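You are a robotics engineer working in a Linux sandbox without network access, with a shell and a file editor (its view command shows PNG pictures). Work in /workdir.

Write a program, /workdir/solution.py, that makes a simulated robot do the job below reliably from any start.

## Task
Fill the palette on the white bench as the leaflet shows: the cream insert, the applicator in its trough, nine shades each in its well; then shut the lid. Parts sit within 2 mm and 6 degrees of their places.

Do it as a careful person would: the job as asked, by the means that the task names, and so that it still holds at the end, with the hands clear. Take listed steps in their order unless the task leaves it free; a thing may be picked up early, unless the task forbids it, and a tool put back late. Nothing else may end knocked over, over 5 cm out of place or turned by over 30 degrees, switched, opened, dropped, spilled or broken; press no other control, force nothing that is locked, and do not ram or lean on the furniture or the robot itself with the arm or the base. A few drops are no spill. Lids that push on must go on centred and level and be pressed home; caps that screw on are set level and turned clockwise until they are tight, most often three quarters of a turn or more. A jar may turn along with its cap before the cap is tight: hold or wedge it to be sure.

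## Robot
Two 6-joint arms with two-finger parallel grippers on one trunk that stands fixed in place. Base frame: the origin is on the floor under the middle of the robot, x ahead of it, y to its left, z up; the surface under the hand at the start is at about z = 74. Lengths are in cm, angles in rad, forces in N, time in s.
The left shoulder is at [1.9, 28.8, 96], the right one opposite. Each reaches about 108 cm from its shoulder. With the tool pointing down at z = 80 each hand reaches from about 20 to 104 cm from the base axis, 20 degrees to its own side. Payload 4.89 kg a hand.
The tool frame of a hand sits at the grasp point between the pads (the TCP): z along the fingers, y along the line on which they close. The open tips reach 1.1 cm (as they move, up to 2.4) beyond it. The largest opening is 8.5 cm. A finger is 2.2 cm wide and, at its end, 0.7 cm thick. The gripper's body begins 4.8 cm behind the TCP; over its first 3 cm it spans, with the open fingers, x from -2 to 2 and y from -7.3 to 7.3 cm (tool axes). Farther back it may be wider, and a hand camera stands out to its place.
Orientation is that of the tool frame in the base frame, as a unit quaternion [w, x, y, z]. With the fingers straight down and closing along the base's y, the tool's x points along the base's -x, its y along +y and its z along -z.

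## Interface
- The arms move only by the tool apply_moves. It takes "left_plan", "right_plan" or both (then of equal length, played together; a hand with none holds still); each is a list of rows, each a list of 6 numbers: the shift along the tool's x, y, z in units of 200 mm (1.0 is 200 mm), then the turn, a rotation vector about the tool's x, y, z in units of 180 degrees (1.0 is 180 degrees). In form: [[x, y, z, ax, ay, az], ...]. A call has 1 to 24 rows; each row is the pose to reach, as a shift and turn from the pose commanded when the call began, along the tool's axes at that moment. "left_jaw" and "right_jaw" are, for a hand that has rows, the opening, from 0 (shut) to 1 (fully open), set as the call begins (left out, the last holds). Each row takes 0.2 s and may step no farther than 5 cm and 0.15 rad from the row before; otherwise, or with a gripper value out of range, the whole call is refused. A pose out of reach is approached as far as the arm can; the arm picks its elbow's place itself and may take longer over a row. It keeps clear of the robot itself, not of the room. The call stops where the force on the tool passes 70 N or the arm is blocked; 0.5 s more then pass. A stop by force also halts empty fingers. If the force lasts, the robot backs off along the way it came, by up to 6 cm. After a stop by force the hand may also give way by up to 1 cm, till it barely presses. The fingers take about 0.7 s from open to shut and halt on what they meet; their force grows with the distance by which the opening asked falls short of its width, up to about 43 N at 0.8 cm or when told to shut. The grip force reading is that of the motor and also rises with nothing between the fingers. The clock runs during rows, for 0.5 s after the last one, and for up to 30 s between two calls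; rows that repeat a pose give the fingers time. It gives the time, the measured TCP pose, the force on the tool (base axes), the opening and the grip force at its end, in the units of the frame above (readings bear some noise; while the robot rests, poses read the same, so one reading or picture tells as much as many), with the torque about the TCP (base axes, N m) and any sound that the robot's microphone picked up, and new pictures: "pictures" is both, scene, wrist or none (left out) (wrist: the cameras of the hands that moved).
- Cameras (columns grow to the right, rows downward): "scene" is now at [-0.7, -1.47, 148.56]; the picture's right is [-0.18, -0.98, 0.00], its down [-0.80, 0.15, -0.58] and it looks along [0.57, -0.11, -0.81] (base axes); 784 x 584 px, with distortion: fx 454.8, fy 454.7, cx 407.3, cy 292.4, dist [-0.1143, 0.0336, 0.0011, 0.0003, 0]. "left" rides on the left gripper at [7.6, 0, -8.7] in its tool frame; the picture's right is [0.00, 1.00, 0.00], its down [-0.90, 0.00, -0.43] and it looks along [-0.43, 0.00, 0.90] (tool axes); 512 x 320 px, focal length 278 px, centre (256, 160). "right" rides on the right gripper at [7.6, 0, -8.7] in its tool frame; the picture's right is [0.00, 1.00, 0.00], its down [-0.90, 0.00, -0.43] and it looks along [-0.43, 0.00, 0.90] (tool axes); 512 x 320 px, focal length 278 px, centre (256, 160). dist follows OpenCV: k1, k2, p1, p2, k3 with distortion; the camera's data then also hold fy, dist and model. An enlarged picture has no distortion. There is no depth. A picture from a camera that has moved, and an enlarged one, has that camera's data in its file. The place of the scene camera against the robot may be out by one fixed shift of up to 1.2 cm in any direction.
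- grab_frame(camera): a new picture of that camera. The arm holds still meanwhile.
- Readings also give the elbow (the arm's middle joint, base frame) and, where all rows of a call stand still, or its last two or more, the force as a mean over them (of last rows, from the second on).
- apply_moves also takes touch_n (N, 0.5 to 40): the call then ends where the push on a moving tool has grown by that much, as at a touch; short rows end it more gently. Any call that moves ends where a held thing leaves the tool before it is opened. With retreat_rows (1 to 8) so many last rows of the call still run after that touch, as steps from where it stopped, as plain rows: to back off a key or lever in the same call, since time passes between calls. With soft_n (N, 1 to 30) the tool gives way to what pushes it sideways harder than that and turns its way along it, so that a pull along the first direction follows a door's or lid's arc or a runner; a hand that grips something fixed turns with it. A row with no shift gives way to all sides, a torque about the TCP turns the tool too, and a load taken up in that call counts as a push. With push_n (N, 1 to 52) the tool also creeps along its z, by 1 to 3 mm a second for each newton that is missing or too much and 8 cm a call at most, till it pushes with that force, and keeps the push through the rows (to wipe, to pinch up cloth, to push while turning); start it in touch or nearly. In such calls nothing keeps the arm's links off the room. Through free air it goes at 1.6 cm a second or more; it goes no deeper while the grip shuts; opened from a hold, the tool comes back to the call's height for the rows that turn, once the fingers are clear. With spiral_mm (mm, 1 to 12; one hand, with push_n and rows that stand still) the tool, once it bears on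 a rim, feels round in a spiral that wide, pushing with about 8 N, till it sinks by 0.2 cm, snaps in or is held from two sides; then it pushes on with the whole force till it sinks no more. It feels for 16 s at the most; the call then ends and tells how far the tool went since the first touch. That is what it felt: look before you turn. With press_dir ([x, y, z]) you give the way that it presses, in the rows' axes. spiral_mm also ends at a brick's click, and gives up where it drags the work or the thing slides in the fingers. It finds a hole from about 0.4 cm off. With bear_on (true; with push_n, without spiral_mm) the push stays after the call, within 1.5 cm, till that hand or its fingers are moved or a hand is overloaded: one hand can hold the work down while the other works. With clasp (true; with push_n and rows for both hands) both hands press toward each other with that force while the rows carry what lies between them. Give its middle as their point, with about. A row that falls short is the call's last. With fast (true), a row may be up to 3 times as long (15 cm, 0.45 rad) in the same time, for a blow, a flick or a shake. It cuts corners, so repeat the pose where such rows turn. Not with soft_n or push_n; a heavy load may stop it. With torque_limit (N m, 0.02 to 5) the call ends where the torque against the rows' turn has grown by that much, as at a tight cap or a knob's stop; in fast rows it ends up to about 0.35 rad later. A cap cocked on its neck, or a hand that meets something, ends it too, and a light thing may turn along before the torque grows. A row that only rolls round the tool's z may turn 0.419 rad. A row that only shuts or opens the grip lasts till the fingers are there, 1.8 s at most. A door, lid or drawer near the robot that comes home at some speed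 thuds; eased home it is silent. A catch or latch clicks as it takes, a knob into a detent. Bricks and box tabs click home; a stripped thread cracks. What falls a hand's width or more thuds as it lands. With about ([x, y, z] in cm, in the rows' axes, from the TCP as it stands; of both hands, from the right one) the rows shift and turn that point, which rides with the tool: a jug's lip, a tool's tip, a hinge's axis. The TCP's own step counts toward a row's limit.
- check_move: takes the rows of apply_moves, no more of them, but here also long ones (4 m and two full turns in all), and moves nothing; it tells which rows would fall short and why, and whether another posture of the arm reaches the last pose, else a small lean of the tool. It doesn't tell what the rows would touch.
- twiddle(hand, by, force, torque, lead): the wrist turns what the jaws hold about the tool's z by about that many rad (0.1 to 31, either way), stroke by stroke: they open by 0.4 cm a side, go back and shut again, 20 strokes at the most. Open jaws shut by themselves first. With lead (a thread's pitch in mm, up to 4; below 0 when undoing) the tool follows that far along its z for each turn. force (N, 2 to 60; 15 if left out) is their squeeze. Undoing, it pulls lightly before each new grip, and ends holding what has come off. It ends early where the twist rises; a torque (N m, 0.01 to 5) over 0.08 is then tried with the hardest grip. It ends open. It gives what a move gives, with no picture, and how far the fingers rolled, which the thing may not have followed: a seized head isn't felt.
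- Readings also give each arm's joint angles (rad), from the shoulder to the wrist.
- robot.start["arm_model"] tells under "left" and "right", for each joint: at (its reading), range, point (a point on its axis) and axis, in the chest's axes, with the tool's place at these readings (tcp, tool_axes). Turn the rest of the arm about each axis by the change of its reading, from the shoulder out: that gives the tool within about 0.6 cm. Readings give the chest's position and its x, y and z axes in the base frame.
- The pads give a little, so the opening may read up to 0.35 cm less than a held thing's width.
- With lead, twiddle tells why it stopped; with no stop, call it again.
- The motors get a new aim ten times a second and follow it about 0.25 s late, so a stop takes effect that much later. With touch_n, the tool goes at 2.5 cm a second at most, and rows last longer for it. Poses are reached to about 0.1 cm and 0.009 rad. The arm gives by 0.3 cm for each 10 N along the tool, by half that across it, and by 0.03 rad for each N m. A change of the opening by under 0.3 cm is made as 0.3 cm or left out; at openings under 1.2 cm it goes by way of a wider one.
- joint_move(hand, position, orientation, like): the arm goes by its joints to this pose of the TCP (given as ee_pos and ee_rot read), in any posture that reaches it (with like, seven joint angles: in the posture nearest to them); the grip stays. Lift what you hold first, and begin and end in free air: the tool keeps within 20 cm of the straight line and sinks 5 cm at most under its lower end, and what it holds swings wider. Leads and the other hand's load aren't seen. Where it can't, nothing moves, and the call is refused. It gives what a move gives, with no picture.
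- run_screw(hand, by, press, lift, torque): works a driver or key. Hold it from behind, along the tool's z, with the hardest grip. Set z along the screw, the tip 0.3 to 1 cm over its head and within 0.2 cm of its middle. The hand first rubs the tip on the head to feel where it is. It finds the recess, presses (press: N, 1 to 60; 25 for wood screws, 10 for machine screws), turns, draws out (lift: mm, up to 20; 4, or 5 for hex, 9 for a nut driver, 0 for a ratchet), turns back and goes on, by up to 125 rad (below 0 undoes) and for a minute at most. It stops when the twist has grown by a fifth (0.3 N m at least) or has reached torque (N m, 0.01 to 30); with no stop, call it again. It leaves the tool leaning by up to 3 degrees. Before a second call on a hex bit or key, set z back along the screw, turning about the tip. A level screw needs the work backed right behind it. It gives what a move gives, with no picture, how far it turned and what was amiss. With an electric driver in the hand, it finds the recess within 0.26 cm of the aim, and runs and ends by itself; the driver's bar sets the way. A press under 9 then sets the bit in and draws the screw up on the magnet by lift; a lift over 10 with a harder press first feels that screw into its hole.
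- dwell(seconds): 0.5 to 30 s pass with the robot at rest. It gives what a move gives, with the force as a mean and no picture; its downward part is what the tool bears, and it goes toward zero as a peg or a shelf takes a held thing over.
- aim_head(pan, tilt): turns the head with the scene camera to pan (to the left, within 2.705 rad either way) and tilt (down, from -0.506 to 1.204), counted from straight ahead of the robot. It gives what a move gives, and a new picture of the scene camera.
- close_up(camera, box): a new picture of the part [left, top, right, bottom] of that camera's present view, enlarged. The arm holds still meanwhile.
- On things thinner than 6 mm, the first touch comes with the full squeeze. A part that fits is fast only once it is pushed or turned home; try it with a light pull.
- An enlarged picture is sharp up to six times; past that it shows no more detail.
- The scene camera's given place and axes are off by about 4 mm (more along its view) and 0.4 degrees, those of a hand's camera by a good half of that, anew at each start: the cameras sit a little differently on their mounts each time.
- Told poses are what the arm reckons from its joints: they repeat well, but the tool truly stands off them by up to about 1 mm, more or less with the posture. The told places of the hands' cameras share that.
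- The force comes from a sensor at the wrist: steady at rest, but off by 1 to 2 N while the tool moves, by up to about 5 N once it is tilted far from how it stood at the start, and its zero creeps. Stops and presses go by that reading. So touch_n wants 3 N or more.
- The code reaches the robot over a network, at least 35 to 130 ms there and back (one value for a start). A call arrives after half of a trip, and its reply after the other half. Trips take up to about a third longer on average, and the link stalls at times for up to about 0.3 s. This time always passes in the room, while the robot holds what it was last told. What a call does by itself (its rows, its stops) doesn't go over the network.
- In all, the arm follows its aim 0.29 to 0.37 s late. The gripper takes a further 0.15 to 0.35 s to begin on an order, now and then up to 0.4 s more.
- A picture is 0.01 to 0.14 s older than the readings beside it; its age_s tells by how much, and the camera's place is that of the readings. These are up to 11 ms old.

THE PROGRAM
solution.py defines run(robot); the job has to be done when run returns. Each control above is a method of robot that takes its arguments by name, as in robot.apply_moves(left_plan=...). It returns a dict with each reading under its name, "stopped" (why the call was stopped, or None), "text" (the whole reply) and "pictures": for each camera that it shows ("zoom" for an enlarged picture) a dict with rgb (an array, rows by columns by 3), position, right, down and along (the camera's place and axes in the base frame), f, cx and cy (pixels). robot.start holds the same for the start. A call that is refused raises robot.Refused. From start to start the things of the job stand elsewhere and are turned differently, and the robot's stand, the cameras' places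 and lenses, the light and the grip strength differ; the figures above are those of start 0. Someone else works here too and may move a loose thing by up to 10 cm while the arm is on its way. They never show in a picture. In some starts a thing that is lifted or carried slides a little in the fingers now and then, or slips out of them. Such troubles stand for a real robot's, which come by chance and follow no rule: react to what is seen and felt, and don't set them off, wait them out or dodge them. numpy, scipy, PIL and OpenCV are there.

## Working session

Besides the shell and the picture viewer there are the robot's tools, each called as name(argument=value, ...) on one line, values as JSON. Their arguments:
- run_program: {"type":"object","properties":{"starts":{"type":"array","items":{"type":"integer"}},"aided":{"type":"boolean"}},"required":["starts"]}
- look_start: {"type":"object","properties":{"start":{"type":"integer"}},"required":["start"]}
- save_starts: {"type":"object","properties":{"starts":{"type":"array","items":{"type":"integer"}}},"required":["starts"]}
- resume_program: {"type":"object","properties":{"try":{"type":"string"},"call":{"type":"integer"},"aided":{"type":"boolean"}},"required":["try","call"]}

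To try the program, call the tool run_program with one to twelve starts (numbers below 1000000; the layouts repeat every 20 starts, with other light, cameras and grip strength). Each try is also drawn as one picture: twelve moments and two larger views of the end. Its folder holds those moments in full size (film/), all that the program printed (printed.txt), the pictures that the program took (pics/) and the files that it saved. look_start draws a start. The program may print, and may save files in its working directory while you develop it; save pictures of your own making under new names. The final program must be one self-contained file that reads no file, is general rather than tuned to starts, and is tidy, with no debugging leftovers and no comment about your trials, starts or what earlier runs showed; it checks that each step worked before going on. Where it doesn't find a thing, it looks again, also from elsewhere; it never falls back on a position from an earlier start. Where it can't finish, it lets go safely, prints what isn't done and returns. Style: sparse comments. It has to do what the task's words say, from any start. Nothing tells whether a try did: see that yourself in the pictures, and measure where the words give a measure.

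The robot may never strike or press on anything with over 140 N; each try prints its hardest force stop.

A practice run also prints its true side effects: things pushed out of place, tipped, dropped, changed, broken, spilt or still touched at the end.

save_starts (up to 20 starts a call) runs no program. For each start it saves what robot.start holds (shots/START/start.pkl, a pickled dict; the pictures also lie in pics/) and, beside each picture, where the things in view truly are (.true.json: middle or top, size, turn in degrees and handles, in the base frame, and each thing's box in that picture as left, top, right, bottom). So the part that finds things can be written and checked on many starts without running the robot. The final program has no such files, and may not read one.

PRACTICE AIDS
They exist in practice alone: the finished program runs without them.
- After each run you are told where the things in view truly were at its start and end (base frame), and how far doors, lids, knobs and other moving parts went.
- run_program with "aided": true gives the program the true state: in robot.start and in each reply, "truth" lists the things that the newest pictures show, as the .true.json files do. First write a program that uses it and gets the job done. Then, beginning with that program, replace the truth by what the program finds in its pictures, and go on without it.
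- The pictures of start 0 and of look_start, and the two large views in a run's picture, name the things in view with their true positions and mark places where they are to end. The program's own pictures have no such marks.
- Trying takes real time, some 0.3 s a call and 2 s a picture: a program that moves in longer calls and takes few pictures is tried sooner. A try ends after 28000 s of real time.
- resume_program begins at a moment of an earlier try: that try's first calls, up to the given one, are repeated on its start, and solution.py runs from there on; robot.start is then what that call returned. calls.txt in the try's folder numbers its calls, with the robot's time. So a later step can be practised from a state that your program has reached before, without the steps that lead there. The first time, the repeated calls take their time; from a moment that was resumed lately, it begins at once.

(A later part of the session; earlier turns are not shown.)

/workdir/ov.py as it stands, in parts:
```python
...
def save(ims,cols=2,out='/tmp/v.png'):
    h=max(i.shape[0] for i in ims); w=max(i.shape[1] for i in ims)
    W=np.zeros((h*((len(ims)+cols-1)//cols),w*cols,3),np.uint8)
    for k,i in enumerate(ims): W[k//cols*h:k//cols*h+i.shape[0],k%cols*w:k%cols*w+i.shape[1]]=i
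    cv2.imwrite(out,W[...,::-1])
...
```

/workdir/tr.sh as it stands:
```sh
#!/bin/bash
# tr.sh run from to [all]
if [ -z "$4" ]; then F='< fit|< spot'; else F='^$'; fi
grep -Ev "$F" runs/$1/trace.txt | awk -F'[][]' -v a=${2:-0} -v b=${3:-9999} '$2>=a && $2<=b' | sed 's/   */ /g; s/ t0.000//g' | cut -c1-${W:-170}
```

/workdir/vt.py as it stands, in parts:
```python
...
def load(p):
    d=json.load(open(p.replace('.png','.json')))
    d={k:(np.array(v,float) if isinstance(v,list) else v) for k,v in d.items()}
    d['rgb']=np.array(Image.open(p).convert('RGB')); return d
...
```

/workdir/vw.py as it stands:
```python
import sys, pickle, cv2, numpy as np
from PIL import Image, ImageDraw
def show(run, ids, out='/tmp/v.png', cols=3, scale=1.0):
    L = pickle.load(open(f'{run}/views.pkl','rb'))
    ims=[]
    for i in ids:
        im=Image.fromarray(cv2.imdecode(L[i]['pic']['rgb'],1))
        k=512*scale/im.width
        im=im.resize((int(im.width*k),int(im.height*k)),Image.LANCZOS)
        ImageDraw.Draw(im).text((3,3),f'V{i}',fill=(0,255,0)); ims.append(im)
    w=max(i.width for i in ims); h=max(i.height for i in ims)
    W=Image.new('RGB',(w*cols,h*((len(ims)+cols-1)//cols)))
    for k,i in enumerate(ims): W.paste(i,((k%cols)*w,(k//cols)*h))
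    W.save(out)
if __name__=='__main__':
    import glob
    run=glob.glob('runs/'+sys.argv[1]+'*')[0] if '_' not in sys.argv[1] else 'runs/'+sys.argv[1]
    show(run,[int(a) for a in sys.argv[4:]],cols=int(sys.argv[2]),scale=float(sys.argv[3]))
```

View /tmp/v.png

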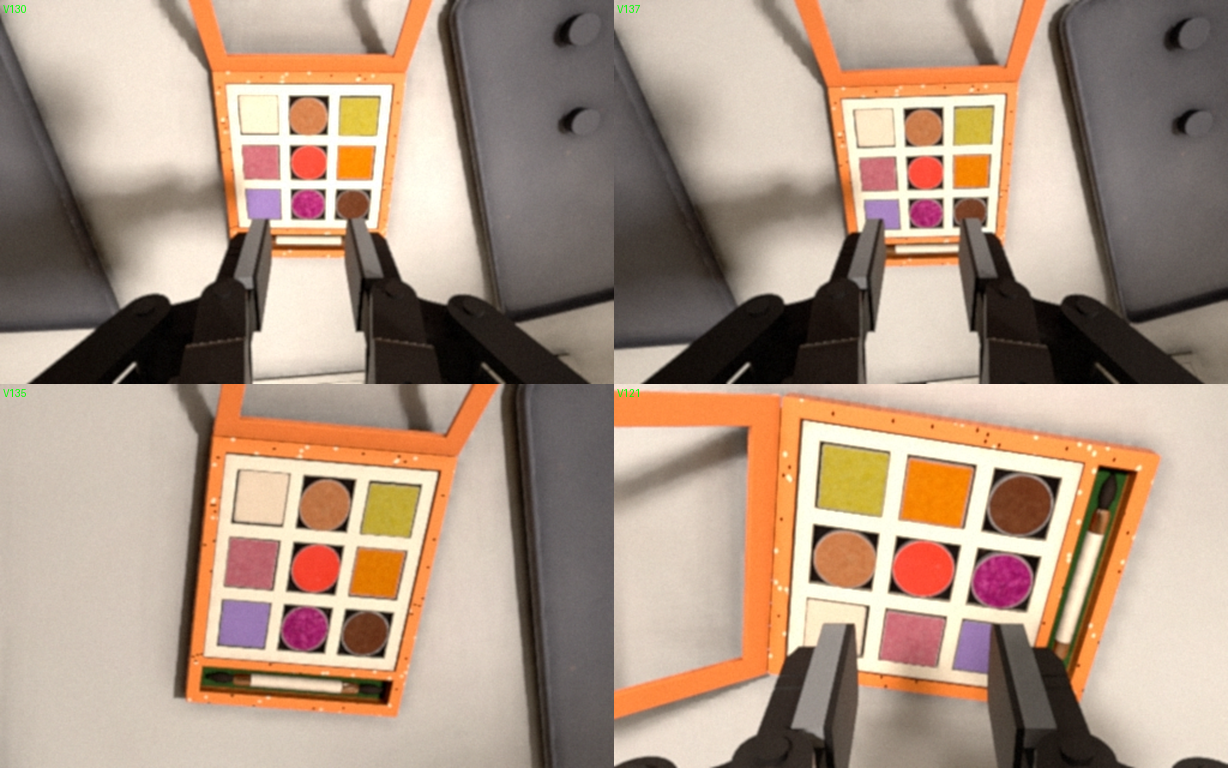

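```bash
cd /workdir && W=200 ./tr.sh 021_start14 100 330
```

```text
[103] < feel_to left <36.60 -6.14 77.67 y19.7 t0.002> 0.15 -> False
[105] settle 2 [ 0.02 -0.004 -0.01 0.001 0.006 0.002]
[106] < in_hand left V36 applicator <-0.00 -0.00 -1.87 y-0.4 t0.002> -> <-0.02 -0.00 -1.87 y-0.5 t0.003>
[106] TRUE held applicator [ 0.02 -0.062 -1.78 ] tilt 90 est <-0.02 -0.00 -1.87 y-0.5 t0.003>
[107] < find_place left V37 applicator -> <36.56 -6.16 74.66 y-160.5>
[108] jaw 1.30 -> 1.28 0.10 lift -0.50 <36.56 -6.15 77.68 y19.7 t0.004>
[108] < put_in left applicator <-0.03 0.00 -1.88 y-0.0 t0.007> -> None
[116] < find_place left V38 applicator -> <36.55 -6.11 74.66 y-160.6>
[116] < find_place left V39 applicator -> <36.56 -6.16 74.66 y-160.5>
[116] < find_place left V40 applicator -> <36.57 -6.18 74.66 y-160.4>
[116] < measure applicator (V38 V39 V40) (<36.56 -6.15 74.66 y-160.5>) (0.20 0.20 0.30 0.10 0.10 0.05) 0.20 0.01 -> (<36.48 -6.17 74.85 y-160.5 t0.013> 0.89)
[116] < check left applicator (V38 V39 V40) -> <36.52 -6.19 74.70 y-160.5>
[116] < is_seated left applicator <36.52 -6.19 74.70 y-160.5> -> True
[116] < fill -> None
[116] > fill ivory False
[116] > locate left ivory 0.00 False
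[118] < locate -> (V41)
[121] < measure ivory (V41 V42) (<38.86 24.69 75.91 y-1.0 t0.010>) -> (<38.92 24.68 75.72 y-1.6 t0.064> 0.94)
[121] < on_perch left ivory V42 <38.92 24.68 75.72 y-1.6 t0.064> -> <38.97 24.66 75.61 y-1.4>
[123] < feel_to left <38.97 24.66 77.30 y-1.4> -> False
[124] jaw 2.20 -> 2.56 18.80 lift 0.10 <38.98 24.68 77.35 y-1.7 t0.006>
[124] < grip left ivory <38.97 24.66 75.61 y-1.4> <38.97 24.66 77.30 y-1.4> 0.27 -> <-0.01 -0.00 -1.74 y-0.0 t0.006>
[125] < route left <43.18 -14.63 78.96 y19.5> arr -> (<43.18 -14.63 78.96 y19.5>)
[127] < in_hand left V43 ivory <-0.01 -0.00 -1.74 y-0.0 t0.006> -> <0.00 -0.00 -1.74 y0.4 t0.012>
[127] TRUE held ivory [-0.025 -0.047 -1.685] tilt 1 est <0.00 -0.00 -1.74 y0.4 t0.012>
[127] < find_place left V43 ivory -> <43.19 -14.63 75.03 y-160.6>
[131] < feel_to left <43.20 -14.64 77.66 y19.1 t0.002> 0.15 -> False
[132] settle 1 [-0.018 0.005 0.006 -0.006 0.001 -0.001]
[133] < in_hand left V45 ivory <0.00 -0.00 -1.74 y0.4 t0.012> -> <0.00 -0.01 -1.74 y-0.3 t0.014>
[133] TRUE held ivory [-0.025 -0.076 -1.675] tilt 0 est <0.00 -0.01 -1.74 y-0.3 t0.014>
[133] < find_place left V45 ivory -> <43.19 -14.61 75.03 y-160.6>
[134] jaw 3.00 -> 2.96 0.10 lift -0.20 <43.20 -14.63 77.65 y19.1 t0.006>
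[134] < put_in left ivory <-0.01 -0.00 -1.74 y-0.0 t0.006> -> None
[142] < find_place left V46 ivory -> <43.19 -14.60 75.04 y-160.6>
[142] < find_place left V47 ivory -> <43.18 -14.61 75.04 y-160.6>
[142] < find_place left V48 ivory -> <43.17 -14.65 75.04 y-160.6>
[142] < measure ivory (V46 V47 V48) (<43.18 -14.62 75.03 y-160.6>) (0.20 0.20 0.30 0.10 0.10 0.05) 0.20 0.01 -> (<43.24 -14.85 75.20 y-161.2 t0.123> 0.92)
[142] < check left ivory (V46 V47 V48) -> <43.24 -14.85 75.20 y-161.2 t0.123>
[142] < is_seated left ivory <43.24 -14.85 75.20 y-161.2 t0.123> -> False
[142] > shove_home left ivory <43.24 -14.85 75.20 y-161.2 t0.123> <43.18 -14.62 75.03 y-160.6>
[151] settle 7 [ 0.038 0.027 0.021 0.002 -0. 0.002]
[152] < feel_to left <43.23 -14.86 77.53 y19.4 t0.001> 0.10 -> False
[158] < creep_to left <43.04 -14.27 77.53 y19.4> -> None
[158] < shove_home -> None
[166] < find_place left V49 ivory -> <43.20 -14.60 75.04 y-160.5>
[166] < find_place left V50 ivory -> <43.20 -14.62 75.03 y-160.6>
[166] < find_place left V51 ivory -> <43.19 -14.63 75.04 y-160.5>
[166] < measure ivory (V49 V50 V51) (<43.20 -14.62 75.03 y-160.6>) (0.20 0.20 0.30 0.10 0.10 0.05) 0.20 0.01 -> (<43.26 -14.86 75.20 y-160.9 t0.123> 0.92)
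[166] < check left ivory (V49 V50 V51) -> <43.26 -14.86 75.20 y-160.9 t0.123>
[166] < is_seated left ivory <43.26 -14.86 75.20 y-160.9 t0.123> -> False
[166] > shove_home left ivory <43.26 -14.86 75.20 y-160.9 t0.123> <43.20 -14.62 75.03 y-160.6>
[175] settle 7 [ 0.024 0.045 0.063 0.008 -0.001 -0.006]
[176] < feel_to left <43.25 -14.88 77.53 y19.6 t0.004> 0.10 -> False
[182] < creep_to left <43.06 -14.28 77.53 y19.4> -> None
[182] < shove_home -> None
[190] < find_place left V52 ivory -> <43.25 -14.56 75.04 y-160.4>
[190] < find_place left V53 ivory -> <43.26 -14.55 75.03 y-160.5>
[190] < find_place left V54 ivory -> <43.25 -14.60 75.04 y-160.4>
[190] < measure ivory (V52 V53 V54) (<43.25 -14.57 75.03 y-160.4>) (0.20 0.20 0.30 0.10 0.10 0.05) 0.20 0.01 -> (<43.26 -14.49 75.05 y-161.0 t0.156> 0.69)
[190] < measure ivory (V52 V53 V54) (<43.45 -14.77 75.23 y22.5> <43.45 -14.87 75.23 y22.5> <43.35 -14.87 75.23 y22.5>) (0.30 0.30 0.60 0.20 0.20 0.10) 0.30 0.01 -> (<43.37 -14.90 75.20 y18.9 t0.127> 0
[190] < check left ivory (V52 V53 V54) -> <43.37 -14.90 75.20 y18.9 t0.127>
[190] < is_seated left ivory <43.37 -14.90 75.20 y18.9 t0.127> -> False
[190] > shove_home left ivory <43.37 -14.90 75.20 y18.9 t0.127> <43.25 -14.57 75.03 y-160.4>
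[194] settle 2 [ 0.011 -0.008 0.021 0.006 -0.001 0.002]
[195] < feel_to left <43.36 -14.89 77.53 y19.5 t0.003> 0.10 -> False
[201] < creep_to left <43.12 -14.21 77.53 y19.6> -> None
[201] < shove_home -> None
[209] < find_place left V55 ivory -> <43.21 -14.36 75.04 y-160.2>
[209] < find_place left V56 ivory -> <43.22 -14.36 75.03 y-160.3>
[209] < find_place left V57 ivory -> <43.19 -14.43 75.04 y-160.3>
[209] < measure ivory (V55 V56 V57) (<43.21 -14.38 75.03 y-160.3>) (0.20 0.20 0.30 0.10 0.10 0.05) 0.20 0.01 -> (<43.23 -14.36 74.89 y-160.1 t0.034> 0.60)
[209] < measure ivory (V55 V56 V57) (<43.41 -14.58 75.23 y22.5> <43.41 -14.68 75.23 y22.5> <43.51 -14.68 75.23 y22.5>) (0.30 0.30 0.60 0.20 0.20 0.10) 0.30 0.01 -> (<43.35 -14.72 75.20 y20.1 t0.129> 0
[209] < check left ivory (V55 V56 V57) -> <43.35 -14.72 75.20 y20.1 t0.129>
[209] < is_seated left ivory <43.35 -14.72 75.20 y20.1 t0.129> -> False
[209] > shove_home left ivory <43.35 -14.72 75.20 y20.1 t0.129> <43.21 -14.38 75.03 y-160.3>
[218] settle 7 [-0.001 0.011 -0.048 -0.002 0. 0. ]
[219] < feel_to left <43.35 -14.72 77.53 y19.7 t0.001> 0.10 -> False
[226] < creep_to left <43.10 -14.03 77.53 y19.7> -> None
[226] < shove_home -> None
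[234] < find_place left V58 ivory -> <43.17 -14.19 75.04 y-160.3>
[234] < find_place left V59 ivory -> <43.16 -14.20 75.04 y-160.3>
[234] < find_place left V60 ivory -> <43.15 -14.25 75.04 y-160.3>
[234] < measure ivory (V58 V59 V60) (<43.16 -14.21 75.03 y-160.3>) (0.20 0.20 0.30 0.10 0.10 0.05) 0.20 0.01 -> (<43.28 -14.46 75.19 y-160.5 t0.124> 0.90)
[234] < check left ivory (V58 V59 V60) -> <43.28 -14.46 75.19 y-160.5 t0.124>
[234] < is_seated left ivory <43.28 -14.46 75.19 y-160.5 t0.124> -> False
[234] > shove_home left ivory <43.28 -14.46 75.19 y-160.5 t0.124> <43.16 -14.21 75.03 y-160.3>
[243] settle 7 [-0.036 0.046 0.043 -0.002 0. -0.003]
[244] < feel_to left <43.31 -14.47 77.53 y19.8 t0.002> 0.10 -> False
[250] < creep_to left <43.07 -13.86 77.53 y19.7> -> None
[250] < shove_home -> None
[258] < find_place left V61 ivory -> <43.17 -14.20 75.04 y-160.3>
[258] < find_place left V62 ivory -> <43.18 -14.18 75.04 y-160.2>
[258] < find_place left V63 ivory -> <43.14 -14.27 75.04 y-160.2>
[258] < measure ivory (V61 V62 V63) (<43.16 -14.22 75.03 y-160.2>) (0.20 0.20 0.30 0.10 0.10 0.05) 0.20 0.01 -> (<43.16 -14.24 74.95 y-160.2 t0.080> 0.94)
[258] < check left ivory (V61 V62 V63) -> <43.16 -14.24 74.95 y-160.2 t0.080>
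[258] < is_seated left ivory <43.16 -14.24 74.95 y-160.2 t0.080> -> True
[258] < fill -> None
[258] > fill peach False
[259] > locate right peach 0.00 False
[261] < locate -> (V64)
[264] < measure peach (V64 V65) (<42.15 -39.08 75.83 y0.0>) -> (<42.17 -39.08 75.72 y0.0 t0.002> 1.00)
[264] < on_perch right peach V65 <42.17 -39.08 75.72 y0.0 t0.002> -> <42.20 -39.09 75.64 y0.0>
[266] < feel_to right <42.20 -39.21 77.33 y0.0> -> False
[267] jaw 2.20 -> 2.56 18.80 lift 0.50 <42.20 -39.21 77.33 y0.0 t0.004>
[267] < grip right peach <42.20 -39.09 75.64 y0.0> <42.20 -39.21 77.33 y0.0> 0.27 -> <0.00 0.12 -1.69 y-0.0 t0.004>
[268] < route right <40.00 -15.48 78.99 y19.8> arr -> (<42.20 -39.21 89.70 y0.0 t0.004> <40.00 -15.48 89.70 y19.8> <40.00 -15.48 78.99 y19.8>)
[272] < in_hand right V66 peach <0.00 0.12 -1.69 y-0.0 t0.004> -> <0.05 0.12 -1.68 y0.0 t0.006>
[272] TRUE held peach [ 0.017 -0.073 -1.695] tilt 0 est <0.05 0.12 -1.68 y0.0 t0.006>
[272] < find_place right V66 peach -> <39.97 -15.32 75.07 y-160.0>
[276] < feel_to right <39.96 -15.44 77.69 y19.9 t0.002> 0.15 -> False
[283] settle 7 [-0.007 -0.011 -0.004 -0.003 0.009 0.006]
[284] < in_hand right V68 peach <0.05 0.12 -1.68 y0.0 t0.006> -> <0.06 0.12 -1.68 y0.0 t0.010>
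[284] TRUE held peach [ 0.027 0.023 -1.715] tilt 0 est <0.06 0.12 -1.68 y0.0 t0.010>
[284] < find_place right V68 peach -> <39.99 -15.32 75.07 y-160.0>
[285] jaw 3.00 -> 2.96 0.10 lift 0.50 <39.97 -15.44 77.69 y19.5 t0.009>
[285] < put_in right peach <0.00 0.12 -1.69 y-0.0 t0.004> -> None
[293] < find_place right V69 peach -> <39.94 -15.31 75.07 y-160.0>
[293] < find_place right V70 peach -> <39.98 -15.32 75.07 y-159.9>
[293] < find_place right V71 peach -> <39.98 -15.33 75.07 y-159.9 t0.001>
[293] < measure peach (V69 V70 V71) (<39.97 -15.32 75.06 y-159.9>) (0.20 0.20 0.30 0.10 0.10 0.05) 0.20 0.01 -> (<39.97 -15.35 75.11 y-160.0 t0.004> 1.00)
[293] < check right peach (V69 V70 V71) -> <39.97 -15.35 75.11 y-160.0 t0.004>
[293] < is_seated right peach <39.97 -15.35 75.11 y-160.0 t0.004> -> True
[293] < fill -> None
[293] > fill lemon False
[293] > make_room right lemon <36.10 -32.40 75.40 y0.0> 0
[295] < measure_palette right -> V72
[298] < feel_to right <36.43 -5.81 76.68 y-70.1 t0.002> 0.10 -> True
[298] < touch_front right 0.00 -> 75.19
[304] < measure_palette right -> V73
[304] < make_room -> None
[304] > locate right lemon 1.57 False
[306] < locate -> (V74)
[309] < measure lemon (V74 V75) (<36.48 -32.05 75.71 y-2.5>) -> (<36.50 -32.05 75.67 y-2.6 t0.006> 1.00)
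[309] < on_perch right lemon V75 <36.50 -32.05 75.67 y-2.6 t0.006> -> <36.52 -32.04 75.64 y-2.5>
[311] < feel_to right <36.64 -32.04 77.33 y87.5> -> False
[312] jaw 2.20 -> 2.56 18.80 lift 0.90 <36.66 -32.04 77.30 y87.7 t0.003>
[312] < grip right lemon <36.52 -32.04 75.64 y-2.5> <36.64 -32.04 77.33 y87.5> 0.27 -> <0.00 0.12 -1.66 y0.0 t0.003>
[313] < route right <35.70 -13.68 78.99 y19.9> arr -> (<27.32 -24.61 85.02 y19.9> <35.70 -13.68 78.99 y19.9>)
[316] < in_hand right V76 lemon <0.00 0.12 -1.66 y0.0 t0.003> -> <0.01 0.12 -1.77 y0.2 t0.075>
[316] TRUE held lemon [-0.11 0.03 -1.665] tilt 0 est <0.01 0.12 -1.77 y0.2 t0.075>
[316] < find_place right V76 lemon -> <35.75 -13.48 75.07 y-160.0>
[320] < feel_to right <35.78 -13.61 77.69 y19.5 t0.003> 0.15 -> False
[321] settle 1 [ 0.016 -0.011 -0.034 -0.001 -0.004 -0.001]
[322] < in_hand right V78 lemon <0.01 0.12 -1.77 y0.2 t0.075> -> <0.03 0.12 -1.77 y0.4 t0.071>
[322] TRUE held lemon [-0.041 0.016 -1.645] tilt 0 est <0.03 0.12 -1.77 y0.4 t0.071>
[322] < find_place right V78 lemon -> <35.75 -13.46 75.06 y-160.1>
[323] jaw 3.00 -> 2.96 0.10 lift 0.80 <35.75 -13.60 77.72 y19.8 t0.004>
[323] < put_in right lemon <0.00 0.12 -1.66 y0.0 t0.003> -> None
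```

```bash
cd /workdir && W=190 ./tr.sh 021_start14 323 700 | grep -Ev "find_place|< measure |is_seated" | grep -A200 "fill lilac" | cut -c1-150; python3 - <<'E'
import pickle
L=pickle.load(open('runs/021_start14/views.pkl','rb')); print(len(L))
E
```

```text
[425] > fill lilac False
[426] > locate left lilac 0.00 False
[428] < locate -> (V107)
[431] < on_perch left lilac V108 <44.94 24.60 75.65 y-0.9 t0.008> -> <44.96 24.59 75.61 y-1.0>
[433] < feel_to left <44.96 24.59 77.30 y-1.0> -> False
[434] jaw 2.20 -> 2.56 19.60 lift 0.70 <44.96 24.59 77.27 y-1.0 t0.006>
[434] < grip left lilac <44.96 24.59 75.61 y-1.0> <44.96 24.59 77.30 y-1.0> 0.27 -> <0.00 -0.00 -1.66 y-0.0 t0.006>
[435] < route left <39.84 -4.77 78.96 y20.0> arr -> (<39.84 -4.77 78.96 y20.0>)
[437] < in_hand left V109 lilac <0.00 -0.00 -1.66 y-0.0 t0.006> -> <0.01 -0.00 -1.66 y-0.0 t0.015>
[437] TRUE held lilac [ 0.009 -0.095 -1.625] tilt 0 est <0.01 -0.00 -1.66 y-0.0 t0.015>
[441] < feel_to left <39.83 -4.86 77.66 y19.7 t0.001> 0.15 -> False
[443] settle 2 [-0.001 -0.004 -0.014 0.004 -0.003 0.003]
[444] < in_hand left V111 lilac <0.01 -0.00 -1.66 y-0.0 t0.015> -> <0.03 -0.00 -1.66 y0.2 t0.017>
[444] TRUE held lilac [ 0.056 -0.087 -1.595] tilt 0 est <0.03 -0.00 -1.66 y0.2 t0.017>
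[445] jaw 3.00 -> 2.96 0.10 lift 0.30 <39.82 -4.83 77.67 y19.6 t0.004>
[445] < put_in left lilac <0.00 -0.00 -1.66 y-0.0 t0.006> -> None
[453] < check left lilac (V112 V113 V114) -> <39.87 -4.78 75.11 y-163.2 t0.154>
[453] > shove_home left lilac <39.87 -4.78 75.11 y-163.2 t0.154> <39.83 -4.83 75.03 y-160.3>
[458] settle 3 [-0.001 0.017 -0.039 -0. -0.003 0.002]
[459] < feel_to left <39.86 -4.79 77.52 y-70.3 t0.001> 0.10 -> True
[459] < shove_home -> None
[467] < check left lilac (V115 V116 V117) -> <39.87 -4.80 75.11 y-163.5 t0.155>
[467] > shove_home left lilac <39.87 -4.80 75.11 y-163.5 t0.155> <39.82 -4.83 75.03 y-160.2>
[474] settle 4 [-0.005 0.002 -0.01 -0.004 -0.001 0.001]
[475] < feel_to left <39.87 -4.80 77.52 y-70.3 t0.003> 0.10 -> True
[475] < shove_home -> None
[483] < check left lilac (V118 V119 V120) -> <39.89 -4.80 75.13 y-163.8 t0.168>
[483] > shove_home left lilac <39.89 -4.80 75.13 y-163.8 t0.168> <39.84 -4.84 75.03 y-160.3>
[493] settle 7 [ 0.063 0.03 -0.012 -0.002 -0.001 -0.004]
[494] < feel_to left <39.86 -4.78 77.52 y-70.1 t0.001> 0.10 -> True
[494] < shove_home -> None
[502] < check left lilac (V121 V122 V123) -> <39.86 -4.84 75.13 y-163.7 t0.165>
[502] > shove_home left lilac <39.86 -4.84 75.13 y-163.7 t0.165> <39.80 -4.88 75.03 y-160.2>
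[511] settle 6 [ 0.006 0.018 0.018 -0.003 0. -0.002]
[512] < feel_to left <39.85 -4.84 77.52 y-70.1 t0.001> 0.10 -> True
[512] < shove_home -> None
[520] < check left lilac (V124 V125 V126) -> <39.91 -4.83 75.11 y-164.1 t0.176>
[520] > shove_home left lilac <39.91 -4.83 75.11 y-164.1 t0.176> <39.85 -4.87 75.03 y-160.2>
[530] settle 7 [ 0.01 -0.002 -0.003 0.001 -0.004 -0.003]
[531] < feel_to left <39.92 -4.82 77.52 y-70.1 t0.002> 0.10 -> True
[531] < shove_home -> None
[539] < check left lilac (V127 V128 V129) -> <39.91 -4.81 75.11 y-163.9 t0.176>
[539] > locate left lilac 0.28 True
[545] < locate -> (V130 V131 V132)
[548] < on_perch left lilac V133 <39.89 -5.15 75.70 y20.0 t0.520> -> <39.89 -5.15 75.70 y20.0 t0.520>
[550] < feel_to left <40.05 -5.52 77.41 y-70.0 t0.520> -> True
[552] jaw 2.20 -> 2.56 19.30 lift 0.70 <40.14 -5.76 77.77 y-69.8 t0.523>
[552] < grip left lilac <39.89 -5.15 75.70 y20.0 t0.520> <40.05 -5.52 77.41 y-70.0 t0.520> 0.27 -> <0.46 -0.00 -2.12 y0.0 t0.004>
[553] < route left <39.41 -5.00 79.05 y19.7> arr -> (<39.41 -5.00 79.05 y19.7>)
[555] < in_hand left V134 lilac <0.46 -0.00 -2.12 y0.0 t0.004> -> <0.46 -0.00 -2.13 y-0.1 t0.011>
[555] TRUE held lilac [ 0.399 -0.016 -2.062] tilt 1 est <0.46 -0.00 -2.13 y-0.1 t0.011>
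[559] < feel_to left <39.32 -5.02 77.76 y19.8 t0.002> 0.15 -> True
[560] < route left <39.35 -5.03 79.06 y19.8> arr -> (<39.35 -5.03 79.06 y19.8>)
[562] < in_hand left V136 lilac <0.46 -0.00 -2.13 y-0.1 t0.011> -> <0.44 -0.00 -2.13 y-0.2 t0.013>
[562] TRUE held lilac [ 0.451 -0.056 -2.077] tilt 0 est <0.44 -0.00 -2.13 y-0.2 t0.013>
[566] < feel_to left <39.37 -5.03 77.76 y19.9 t0.001> 0.15 -> True
[567] < route left <39.37 -5.05 79.06 y19.9> arr -> (<39.37 -5.05 79.06 y19.9>)
[569] < in_hand left V138 lilac <0.44 -0.00 -2.13 y-0.2 t0.013> -> <0.41 -0.00 -2.13 y-0.1 t0.013>
[569] TRUE held lilac [ 0.43 -0.017 -2.065] tilt 1 est <0.41 -0.00 -2.13 y-0.1 t0.013>
[573] < feel_to left <39.33 -5.02 77.76 y19.8> 0.15 -> True
[574] < route left <39.38 -5.01 79.06 y19.8> arr -> (<39.38 -5.01 79.06 y19.8>)
[576] < in_hand left V140 lilac <0.41 -0.00 -2.13 y-0.1 t0.013> -> <0.44 -0.00 -2.13 y-0.1 t0.014>
[576] TRUE held lilac [ 0.389 -0.012 -2.045] tilt 1 est <0.44 -0.00 -2.13 y-0.1 t0.014>
[580] < feel_to left <39.33 -5.01 77.76 y19.9> 0.15 -> True
[581] < route left <39.34 -5.03 79.06 y19.9> arr -> (<39.34 -5.03 79.06 y19.9>)
[583] < in_hand left V142 lilac <0.44 -0.00 -2.13 y-0.1 t0.014> -> <0.43 -0.00 -2.13 y-0.2 t0.014>
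[583] TRUE held lilac [ 0.485 -0.069 -2.125] tilt 1 est <0.43 -0.00 -2.13 y-0.2 t0.014>
[587] < feel_to left <39.35 -5.07 77.76 y19.9> 0.15 -> True
[588] < route left <39.35 -5.06 79.06 y19.9> arr -> (<39.35 -5.06 79.06 y19.9>)
[590] < in_hand left V144 lilac <0.43 -0.00 -2.13 y-0.2 t0.014> -> <0.45 -0.00 -2.13 y-0.1 t0.013>
[590] TRUE held lilac [ 0.436 -0.033 -2.045] tilt 1 est <0.45 -0.00 -2.13 y-0.1 t0.013>
[594] < feel_to left <39.31 -5.03 77.76 y19.8> 0.15 -> True
[595] < feel_to left <39.35 -5.04 76.39 y19.8> 0.20 -> True
[596] jaw 3.56 -> 3.60 0.00 lift 0.40 <39.38 -5.04 78.10 y19.8>
[599] END inse 0.06 appl 3.08 z+0.7 ivor 0.03 peac 0.08 lemo 0.09 pink 0.05 cora 0.10 mari 0.06 lila 0.17 z+0.7 berr 26.96 z+0.6 coco 19.13 z+0.6 pal 
146
```

```bash
cd /workdir && python3 vw.py 021_start14 3 0.9 46 47 48 71 72 73 77 79 81
```

```text
(no output)
```

View /tmp/v.png

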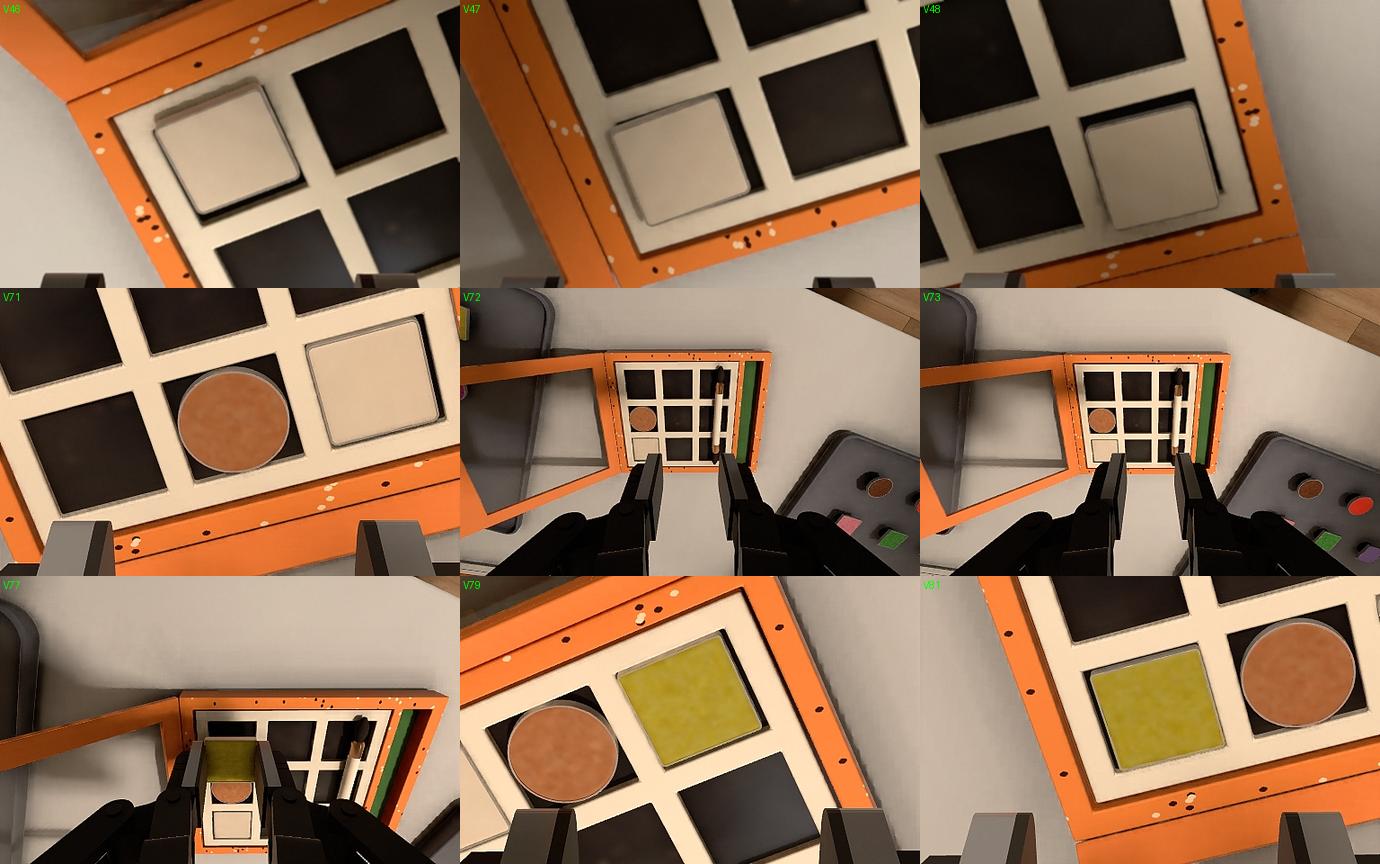

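```bash
cd /workdir && python3 vw.py 021_start14 3 0.9 44 49 52 55 58 61 62 63 67; ls runs/021_start14 runs/021_start14/film; sed -n '125,135p;150,160p' runs/021_start14/calls.txt | cut -c1-200
```

```text
runs/021_start14:
calls.txt
film
film.png
pics
printed.txt
solution.py
trace.txt
views.pkl

runs/021_start14/film:
00_0s.png
01_46s.png
02_91s.png
03_132s.png
04_188s.png
05_264s.png
06_365s.png
07_507s.png
08_703s.png
09_822s.png
10_962s.png
11_1050s.png
125 229.1 s apply_moves
126 232.8 s apply_moves
127 232.9 s close_up
128 233.1 s grab_frame
129 234.0 s apply_moves
130 234.9 s apply_moves
131 236.4 s apply_moves
132 238.1 s apply_moves
133 238.2 s close_up
134 240.0 s apply_moves
135 241.7 s apply_moves
150 274.3 s apply_moves
151 276.0 s apply_moves
152 277.7 s apply_moves
153 278.6 s apply_moves
154 279.6 s apply_moves
155 280.5 s apply_moves
156 281.4 s apply_moves
157 282.3 s apply_moves
158 283.2 s apply_moves
159 284.9 s apply_moves
160 286.2 s apply_moves
```

View /tmp/v.png

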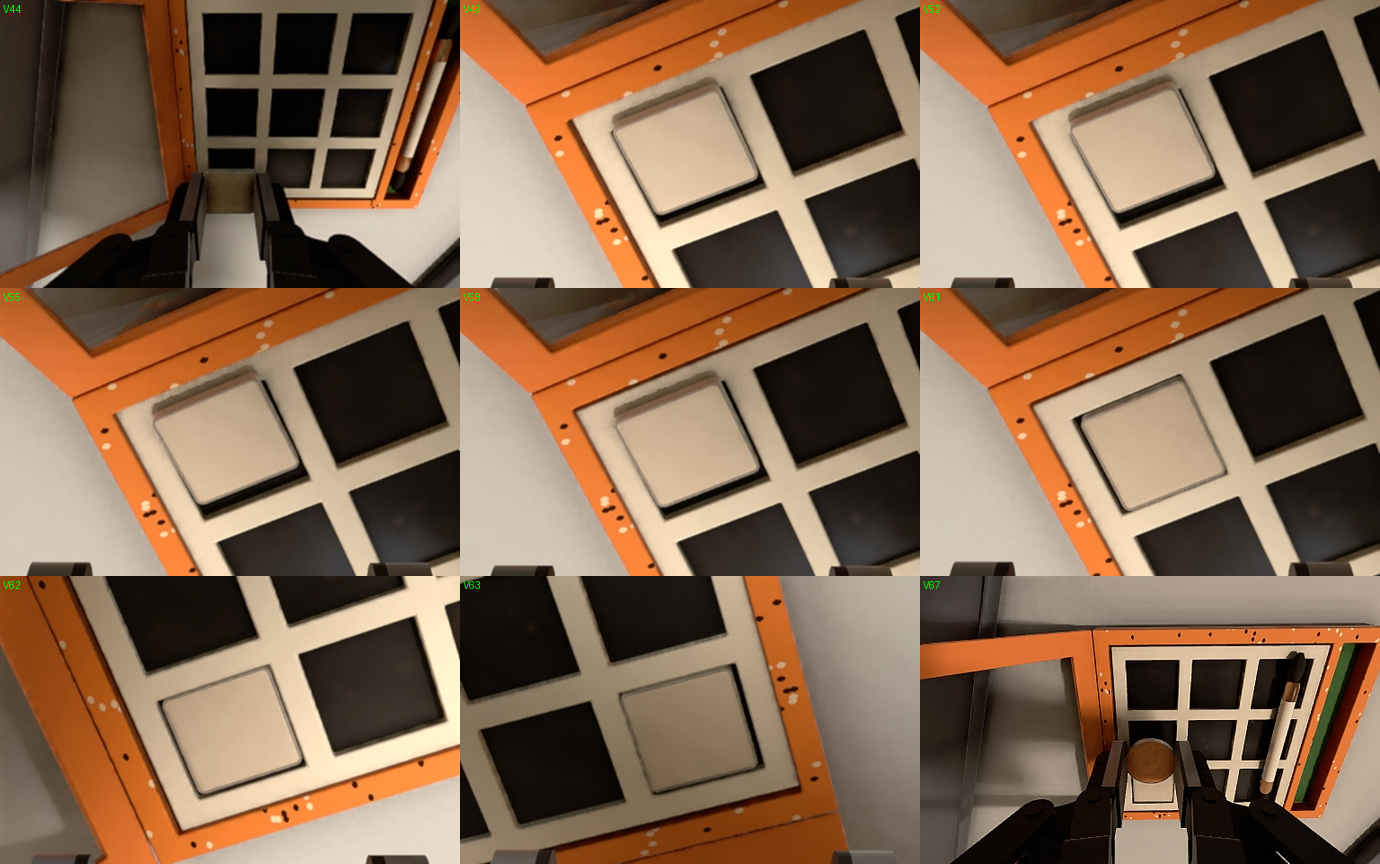

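```bash
cd /workdir && grep -E "^(142|158|166|182|201|226|250|258|259|260|261|267|268|269|270|271|272) " runs/021_start14/calls.txt; python3 - <<'E'
from PIL import Image
ims=[Image.open('runs/021_start14/film/'+n) for n in ('05_264s.png','06_365s.png','07_507s.png','08_703s.png')]
print(ims[0].size)
w,h=ims[0].size
W=Image.new('RGB',(2*w,2*h))
for k,i in enumerate(ims): W.paste(i,((k%2)*w,(k//2)*h))
W.save('/tmp/v.png')
E
```

```text
142 254.4 s close_up
158 283.2 s apply_moves
166 297.6 s close_up
182 326.4 s apply_moves
201 361.5 s apply_moves
226 406.2 s apply_moves
250 449.4 s apply_moves
258 463.8 s close_up
259 467.7 s apply_moves
260 470.4 s apply_moves
261 470.5 s close_up
267 483.3 s apply_moves
268 484.6 s apply_moves
269 487.4 s apply_moves
270 489.9 s apply_moves
271 491.6 s apply_moves
272 491.7 s close_up
(640, 400)
```

View /tmp/v.png

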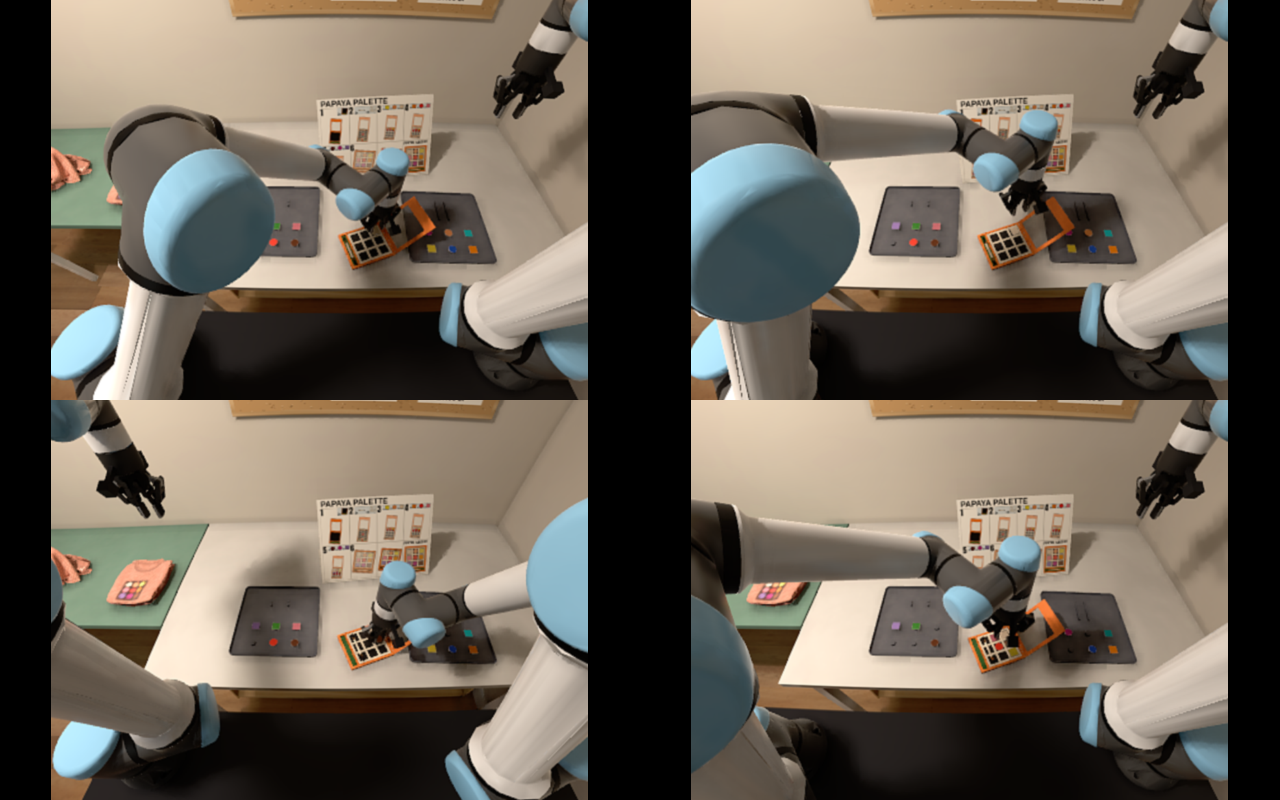

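```bash
cd /workdir && cat > solution.py <<'E'
def run(robot):
    r = robot.grab_frame(camera='scene')
    for o in r['truth']:
        if any(k in o['name'] for k in ('applicator','palette','ivory')): print(o['name'], o['centre'], o['yaw'], o.get('tilt'))
E
```

```text
(no output)
```

resume_program(try="021_start14", call=258, aided=true)

```text
start 14: the program crashed; ended at 464 s after 1 calls; force stops 0; side effects: none; picture: runs/022_start14/film.png
truly, at the start (base frame, cm): papaya palette middle [38.5, -11.6, 74.6], turned -160.0 degrees; nine well insert middle [51.6, -39.6, 75.4], turned -93.0 degrees; square ivory matte pan middle [39.0, 24.7, 75.5], turned -91.0 degrees; round peach metallic pan middle [42.2, -39.2, 75.5], turned -93.0 degrees; square lemon shimmer pan middle [36.5, -32.1, 75.5], turned -93.0 degrees; square pink metallic pan middle [44.8, 11.0, 75.5], turned -91.0 degrees; round coral red matte pan middle [38.9, 17.9, 75.5], turned -91.0 degrees; square marigold satin pan middle [35.9, -45.7, 75.5], turned -93.0 degrees; square lilac matte pan middle [45.0, 24.6, 75.5], turned -91.0 degrees; round berry glitter pan middle [42.5, -32.4, 75.5], turned -93.0 degrees; round cocoa satin pan middle [38.8, 11.1, 75.5], turned -91.0 degrees; sponge applicator middle [54.6, 17.6, 75.6], turned 179.0 degrees; leaflet middle [76.7, -17.0, 87.3], turned -83.0 degrees; papaya palette lid middle [42.9, -23.8, 79.7], turned to 140.0 degrees (shut 0.0, open 140.0); left eyeshadow tray middle [48.5, 17.7, 74.8], turned -91.0 degrees; square fern shimmer pan middle [44.9, 17.8, 75.5], turned -91.0 degrees
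truly, at the end (base frame, cm): papaya palette middle [38.4, -11.3, 74.6], turned -160.0 degrees; nine well insert middle [38.8, -12.2, 74.9], turned -160.0 degrees; square ivory matte pan middle [43.1, -14.2, 74.9], turned -70.0 degrees; round peach metallic pan middle [42.2, -39.2, 75.5], turned -93.0 degrees; square lemon shimmer pan middle [36.5, -32.1, 75.5], turned -93.0 degrees; square pink metallic pan middle [44.8, 11.0, 75.5], turned -91.0 degrees; round coral red matte pan middle [38.9, 17.9, 75.5], turned -91.0 degrees; square marigold satin pan middle [35.9, -45.7, 75.5], turned -93.0 degrees; square lilac matte pan middle [45.0, 24.6, 75.5], turned -91.0 degrees; round berry glitter pan middle [42.5, -32.4, 75.5], turned -93.0 degrees; round cocoa satin pan middle [38.8, 11.1, 75.5], turned -91.0 degrees; sponge applicator middle [37.4, -8.7, 75.4], turned 109.0 degrees; papaya palette lid middle [42.9, -23.5, 79.7], turned to 140.0 degrees (shut 0.0, open 140.0); round cobalt metallic pan middle [36.2, -38.9, 75.5], turned -93.0 degrees; right eyeshadow tray middle [45.8, -39.4, 74.6], turned -93.0 degrees; square fern shimmer pan middle [44.9, 17.8, 75.5], turned -91.0 degrees
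truly, parts that move: papaya palette lid turns from 0 (shut) to 140 (open) degrees: 140 at the start, 140 to 140 on the way, 140 at the end
papaya palette [38.4, -11.3, 74.6] -160.0 0
square ivory matte pan [43.1, -14.2, 74.9] -70.0 0
sponge applicator [37.4, -8.7, 75.4] 109.0 90
Traceback (most recent call last):
  File "solution.py", line 4, in run
    if any(k in o['name'] for k in ('applicator','palette','ivory')): print(o['name'], o['centre'], o['yaw'], o.get('tilt'))
                                                                                                    ~^^^^^^^
KeyError: 'yaw'
```

```bash
cd /workdir && cat exphead.py; echo ------; head -40 explib.py; echo -----; cat rel.py; grep -n "calibrate" runs/021_start14/trace.txt | cut -c1-300 | sed 's/(V[0-9]* <[^>]*>)//g'; grep -n touch_front runs/021_start14/trace.txt; ls -t *.py | head -5
```

```text
import numpy as np, pickle
from scipy.spatial.transform import Rotation as Rot
def Rq(q): return Rot.from_quat([q[1],q[2],q[3],q[0]]).as_matrix()
def Rdown(yaw):
    return Rot.from_euler('z',yaw).as_matrix()@np.diag([-1.,1,-1])
class Arm:
    def __init__(s,robot,name):
        s.r=robot; s.n=name
        s.p=np.array(robot.start[name+'_ee_pos'],float); s.R=Rq(robot.start[name+'_ee_rot'])
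        s.last=robot.start
    def go(s,p,R=None,jaw=None,step=4.5,rstep=0.14,hold=0,**kw):
        p=np.array(p,float); R=s.R if R is None else R
        while True:
            d=s.R.T@(p-s.p); rv=Rot.from_matrix(s.R.T@R).as_rotvec()
            n=max(1,int(np.ceil(max(np.linalg.norm(d)/step,np.linalg.norm(rv)/rstep))))
            m=min(n,24-hold)
            rows=[list(d*k/n/20)+list(rv*k/n/np.pi) for k in range(1,m+1)]
            if m==n: rows+= [rows[-1]]*hold
            a={s.n+'_plan':rows}
            if jaw is not None: a[s.n+'_jaw']=jaw
            r=s.r.apply_moves(**a,**kw); s.last=r
            s.p=s.p+s.R@d*m/n; s.R=s.R@Rot.from_rotvec(rv*m/n).as_matrix()
            if r['stopped']:
                s.p=np.array(r[s.n+'_ee_pos']); s.R=Rq(r[s.n+'_ee_rot']); return r
            if m==n: return r
def boxat(A,P,half):
    cam=A.p+A.R@np.array([7.6,0,-8.7]); ax=A.R@np.array([[0,1,0],[-.9026,0,-.4305],[-.4305,0,.9026]]).T
    q=ax.T@(np.array(P)-cam); u=256+278.3*q[0]/q[2]; v=160+278.3*q[1]/q[2]; h=half*278.3/q[2]
    b=[u-h*1.6,v-h,u+h*1.6,v+h]
    return [int(max(0,b[0])),int(max(0,b[1])),int(min(512,b[2])),int(min(320,b[3]))]
log=[]
def snap(A,P,half,tag):
    r=A.r.close_up(camera=A.n,box=boxat(A,P,half)); p=r['pictures']['zoom']
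    log.append(dict(tag=tag,pic=p,pos=A.last[A.n+'_ee_pos'],rot=A.last[A.n+'_ee_rot']))

def say(A,tag):
    r=A.last;n=A.n; print(tag,r[n+'_ee_pos'],r[n+'_contact_force'],'w',r[n+'_gripper_width'],r[n+'_grip_force'],(r['stopped'] or '')[:70],[l for l in r['text'].split('\n') if 'sound' in l or 'heard' in l])
def tip(w): return np.interp(w,[0,.8,1.7,2.6,3.4,4.3,5.1,6.8,8.5],[2.39,2.42,2.43,2.39,2.31,2.19,2.07,1.66,1.08])
TR={}
def shot(A,cam,box,tag):
    r=A.r.close_up(camera=cam,box=box) if box else A.r.grab_frame(camera=cam)
    p=list(r['pictures'].values())[0]
    for o in r.get('truth',[]): TR.setdefault(o['name'],o)
    log.append(dict(tag=tag,cam=cam,pic=p,pos=A.last[A.n+'_ee_pos'],rot=A.last[A.n+'_ee_rot'],w=A.last[A.n+'_gripper_width']))
def near(yaw,per): return (yaw+per/2)%per-per/2
------
import numpy as np, pickle
from scipy.spatial.transform import Rotation as Rot
def Rq(q): return Rot.from_quat([q[1],q[2],q[3],q[0]]).as_matrix()
def Rdown(yaw):
    return Rot.from_euler('z',yaw).as_matrix()@np.diag([-1.,1,-1])
class Arm:
    def __init__(s,robot,name):
        s.r=robot; s.n=name
        s.p=np.array(robot.start[name+'_ee_pos'],float); s.R=Rq(robot.start[name+'_ee_rot'])
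        s.last=robot.start
    def go(s,p,R=None,jaw=None,step=4.5,rstep=0.14,hold=0,**kw):
        p=np.array(p,float); R=s.R if R is None else R
        while True:
            d=s.R.T@(p-s.p); rv=Rot.from_matrix(s.R.T@R).as_rotvec()
            n=max(1,int(np.ceil(max(np.linalg.norm(d)/step,np.linalg.norm(rv)/rstep))))
            m=min(n,24-hold)
            rows=[list(d*k/n/20)+list(rv*k/n/np.pi) for k in range(1,m+1)]
            if m==n: rows+= [rows[-1]]*hold
            a={s.n+'_plan':rows}
            if jaw is not None: a[s.n+'_jaw']=jaw
            r=s.r.apply_moves(**a,**kw); s.last=r
            s.p=s.p+s.R@d*m/n; s.R=s.R@Rot.from_rotvec(rv*m/n).as_matrix()
            if r['stopped']:
                s.p=np.array(r[s.n+'_ee_pos']); s.R=Rq(r[s.n+'_ee_rot']); return r
            if m==n: return r
def boxat(A,P,half):
    cam=A.p+A.R@np.array([7.6,0,-8.7]); ax=A.R@np.array([[0,1,0],[-.9026,0,-.4305],[-.4305,0,.9026]]).T
    q=ax.T@(np.array(P)-cam); u=256+278.3*q[0]/q[2]; v=160+278.3*q[1]/q[2]; h=half*278.3/q[2]
    b=[u-h*1.6,v-h,u+h*1.6,v+h]
    return [int(max(0,b[0])),int(max(0,b[1])),int(min(512,b[2])),int(min(320,b[3]))]
log=[]
def snap(A,P,half,tag):
    r=A.r.close_up(camera=A.n,box=boxat(A,P,half)); p=r['pictures']['zoom']
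    log.append(dict(tag=tag,pic=p,pos=A.last[A.n+'_ee_pos'],rot=A.last[A.n+'_ee_rot']))
    pickle.dump(log,open('log.pkl','wb'))
def say(A,tag):
    r=A.last;n=A.n; print(tag,r[n+'_ee_pos'],r[n+'_contact_force'],'w',r[n+'_gripper_width'],r[n+'_grip_force'],(r['stopped'] or '')[:70],[l for l in r['text'].split('\n') if 'sound' in l or 'heard' in l])
-----
"""palette shift across each release: rel.py 015 016"""
import sys,glob,re,numpy as np,os
for run in sys.argv[1:]:
  for d in sorted(glob.glob('runs/'+run+'*')):
    if not os.path.exists(d+'/trace.txt'): continue
    last=None;out=[];post=None;jaw=None
    for l in open(d+'/trace.txt'):
        if m:=re.search(r'< find_place +(\w+) V\d+ (\w+) -> <(\S+) (\S+) \S+ y(\S+)',l):
            p=np.array([float(m[3]),float(m[4])])
            if post is None: last=(m[1],m[2],p)
            else: post.append(p)
        elif m:=re.search(r'jaw \S+ -> .* <(\S+) (\S+) (\S+) y(\S+)',l): jaw=np.radians(float(m[4])),float(m[3])
        elif '< put_in' in l: post=[]; yaw,z=jaw
        elif '< check' in l and post is not None:
            if post and last:
                dd=np.mean(post,0)-last[2]; c,s=np.cos(yaw),np.sin(yaw)
                e=np.array([c*dd[0]+s*dd[1],-s*dd[0]+c*dd[1]])
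                out.append('%s/%s %+.2f %+.2f%s'%(last[1][:4],last[0][0],*e,'*' if np.hypot(*e)>0.17 else ''))
            post=None
    print(d[5:],' | '.join(out))
64:[30]   < calibrate (   )  <38.33 -11.60 75.19 y-160.2 t0.000> -> ([-0.057  0.112 -0.2   -0.007  0.003  0.001] <38.51 -11.50 75.19 y-1
135:[86]   < calibrate (   )  <38.71 -11.46 75.16 y-160.5 t0.000> -> ([ 0.062 -0.304 -0.004 -0.001 -0.003  0.002] <38.51 -11.56 75.16 y-
55:[20]   < touch_front  right 0.00 -> 75.19
126:[76]   < touch_front  left 0.00 -> 75.16
349:[298]   < touch_front  right 0.00 -> 75.19
solution.py
t3.py
sm.py
t2.py
t1.py
```

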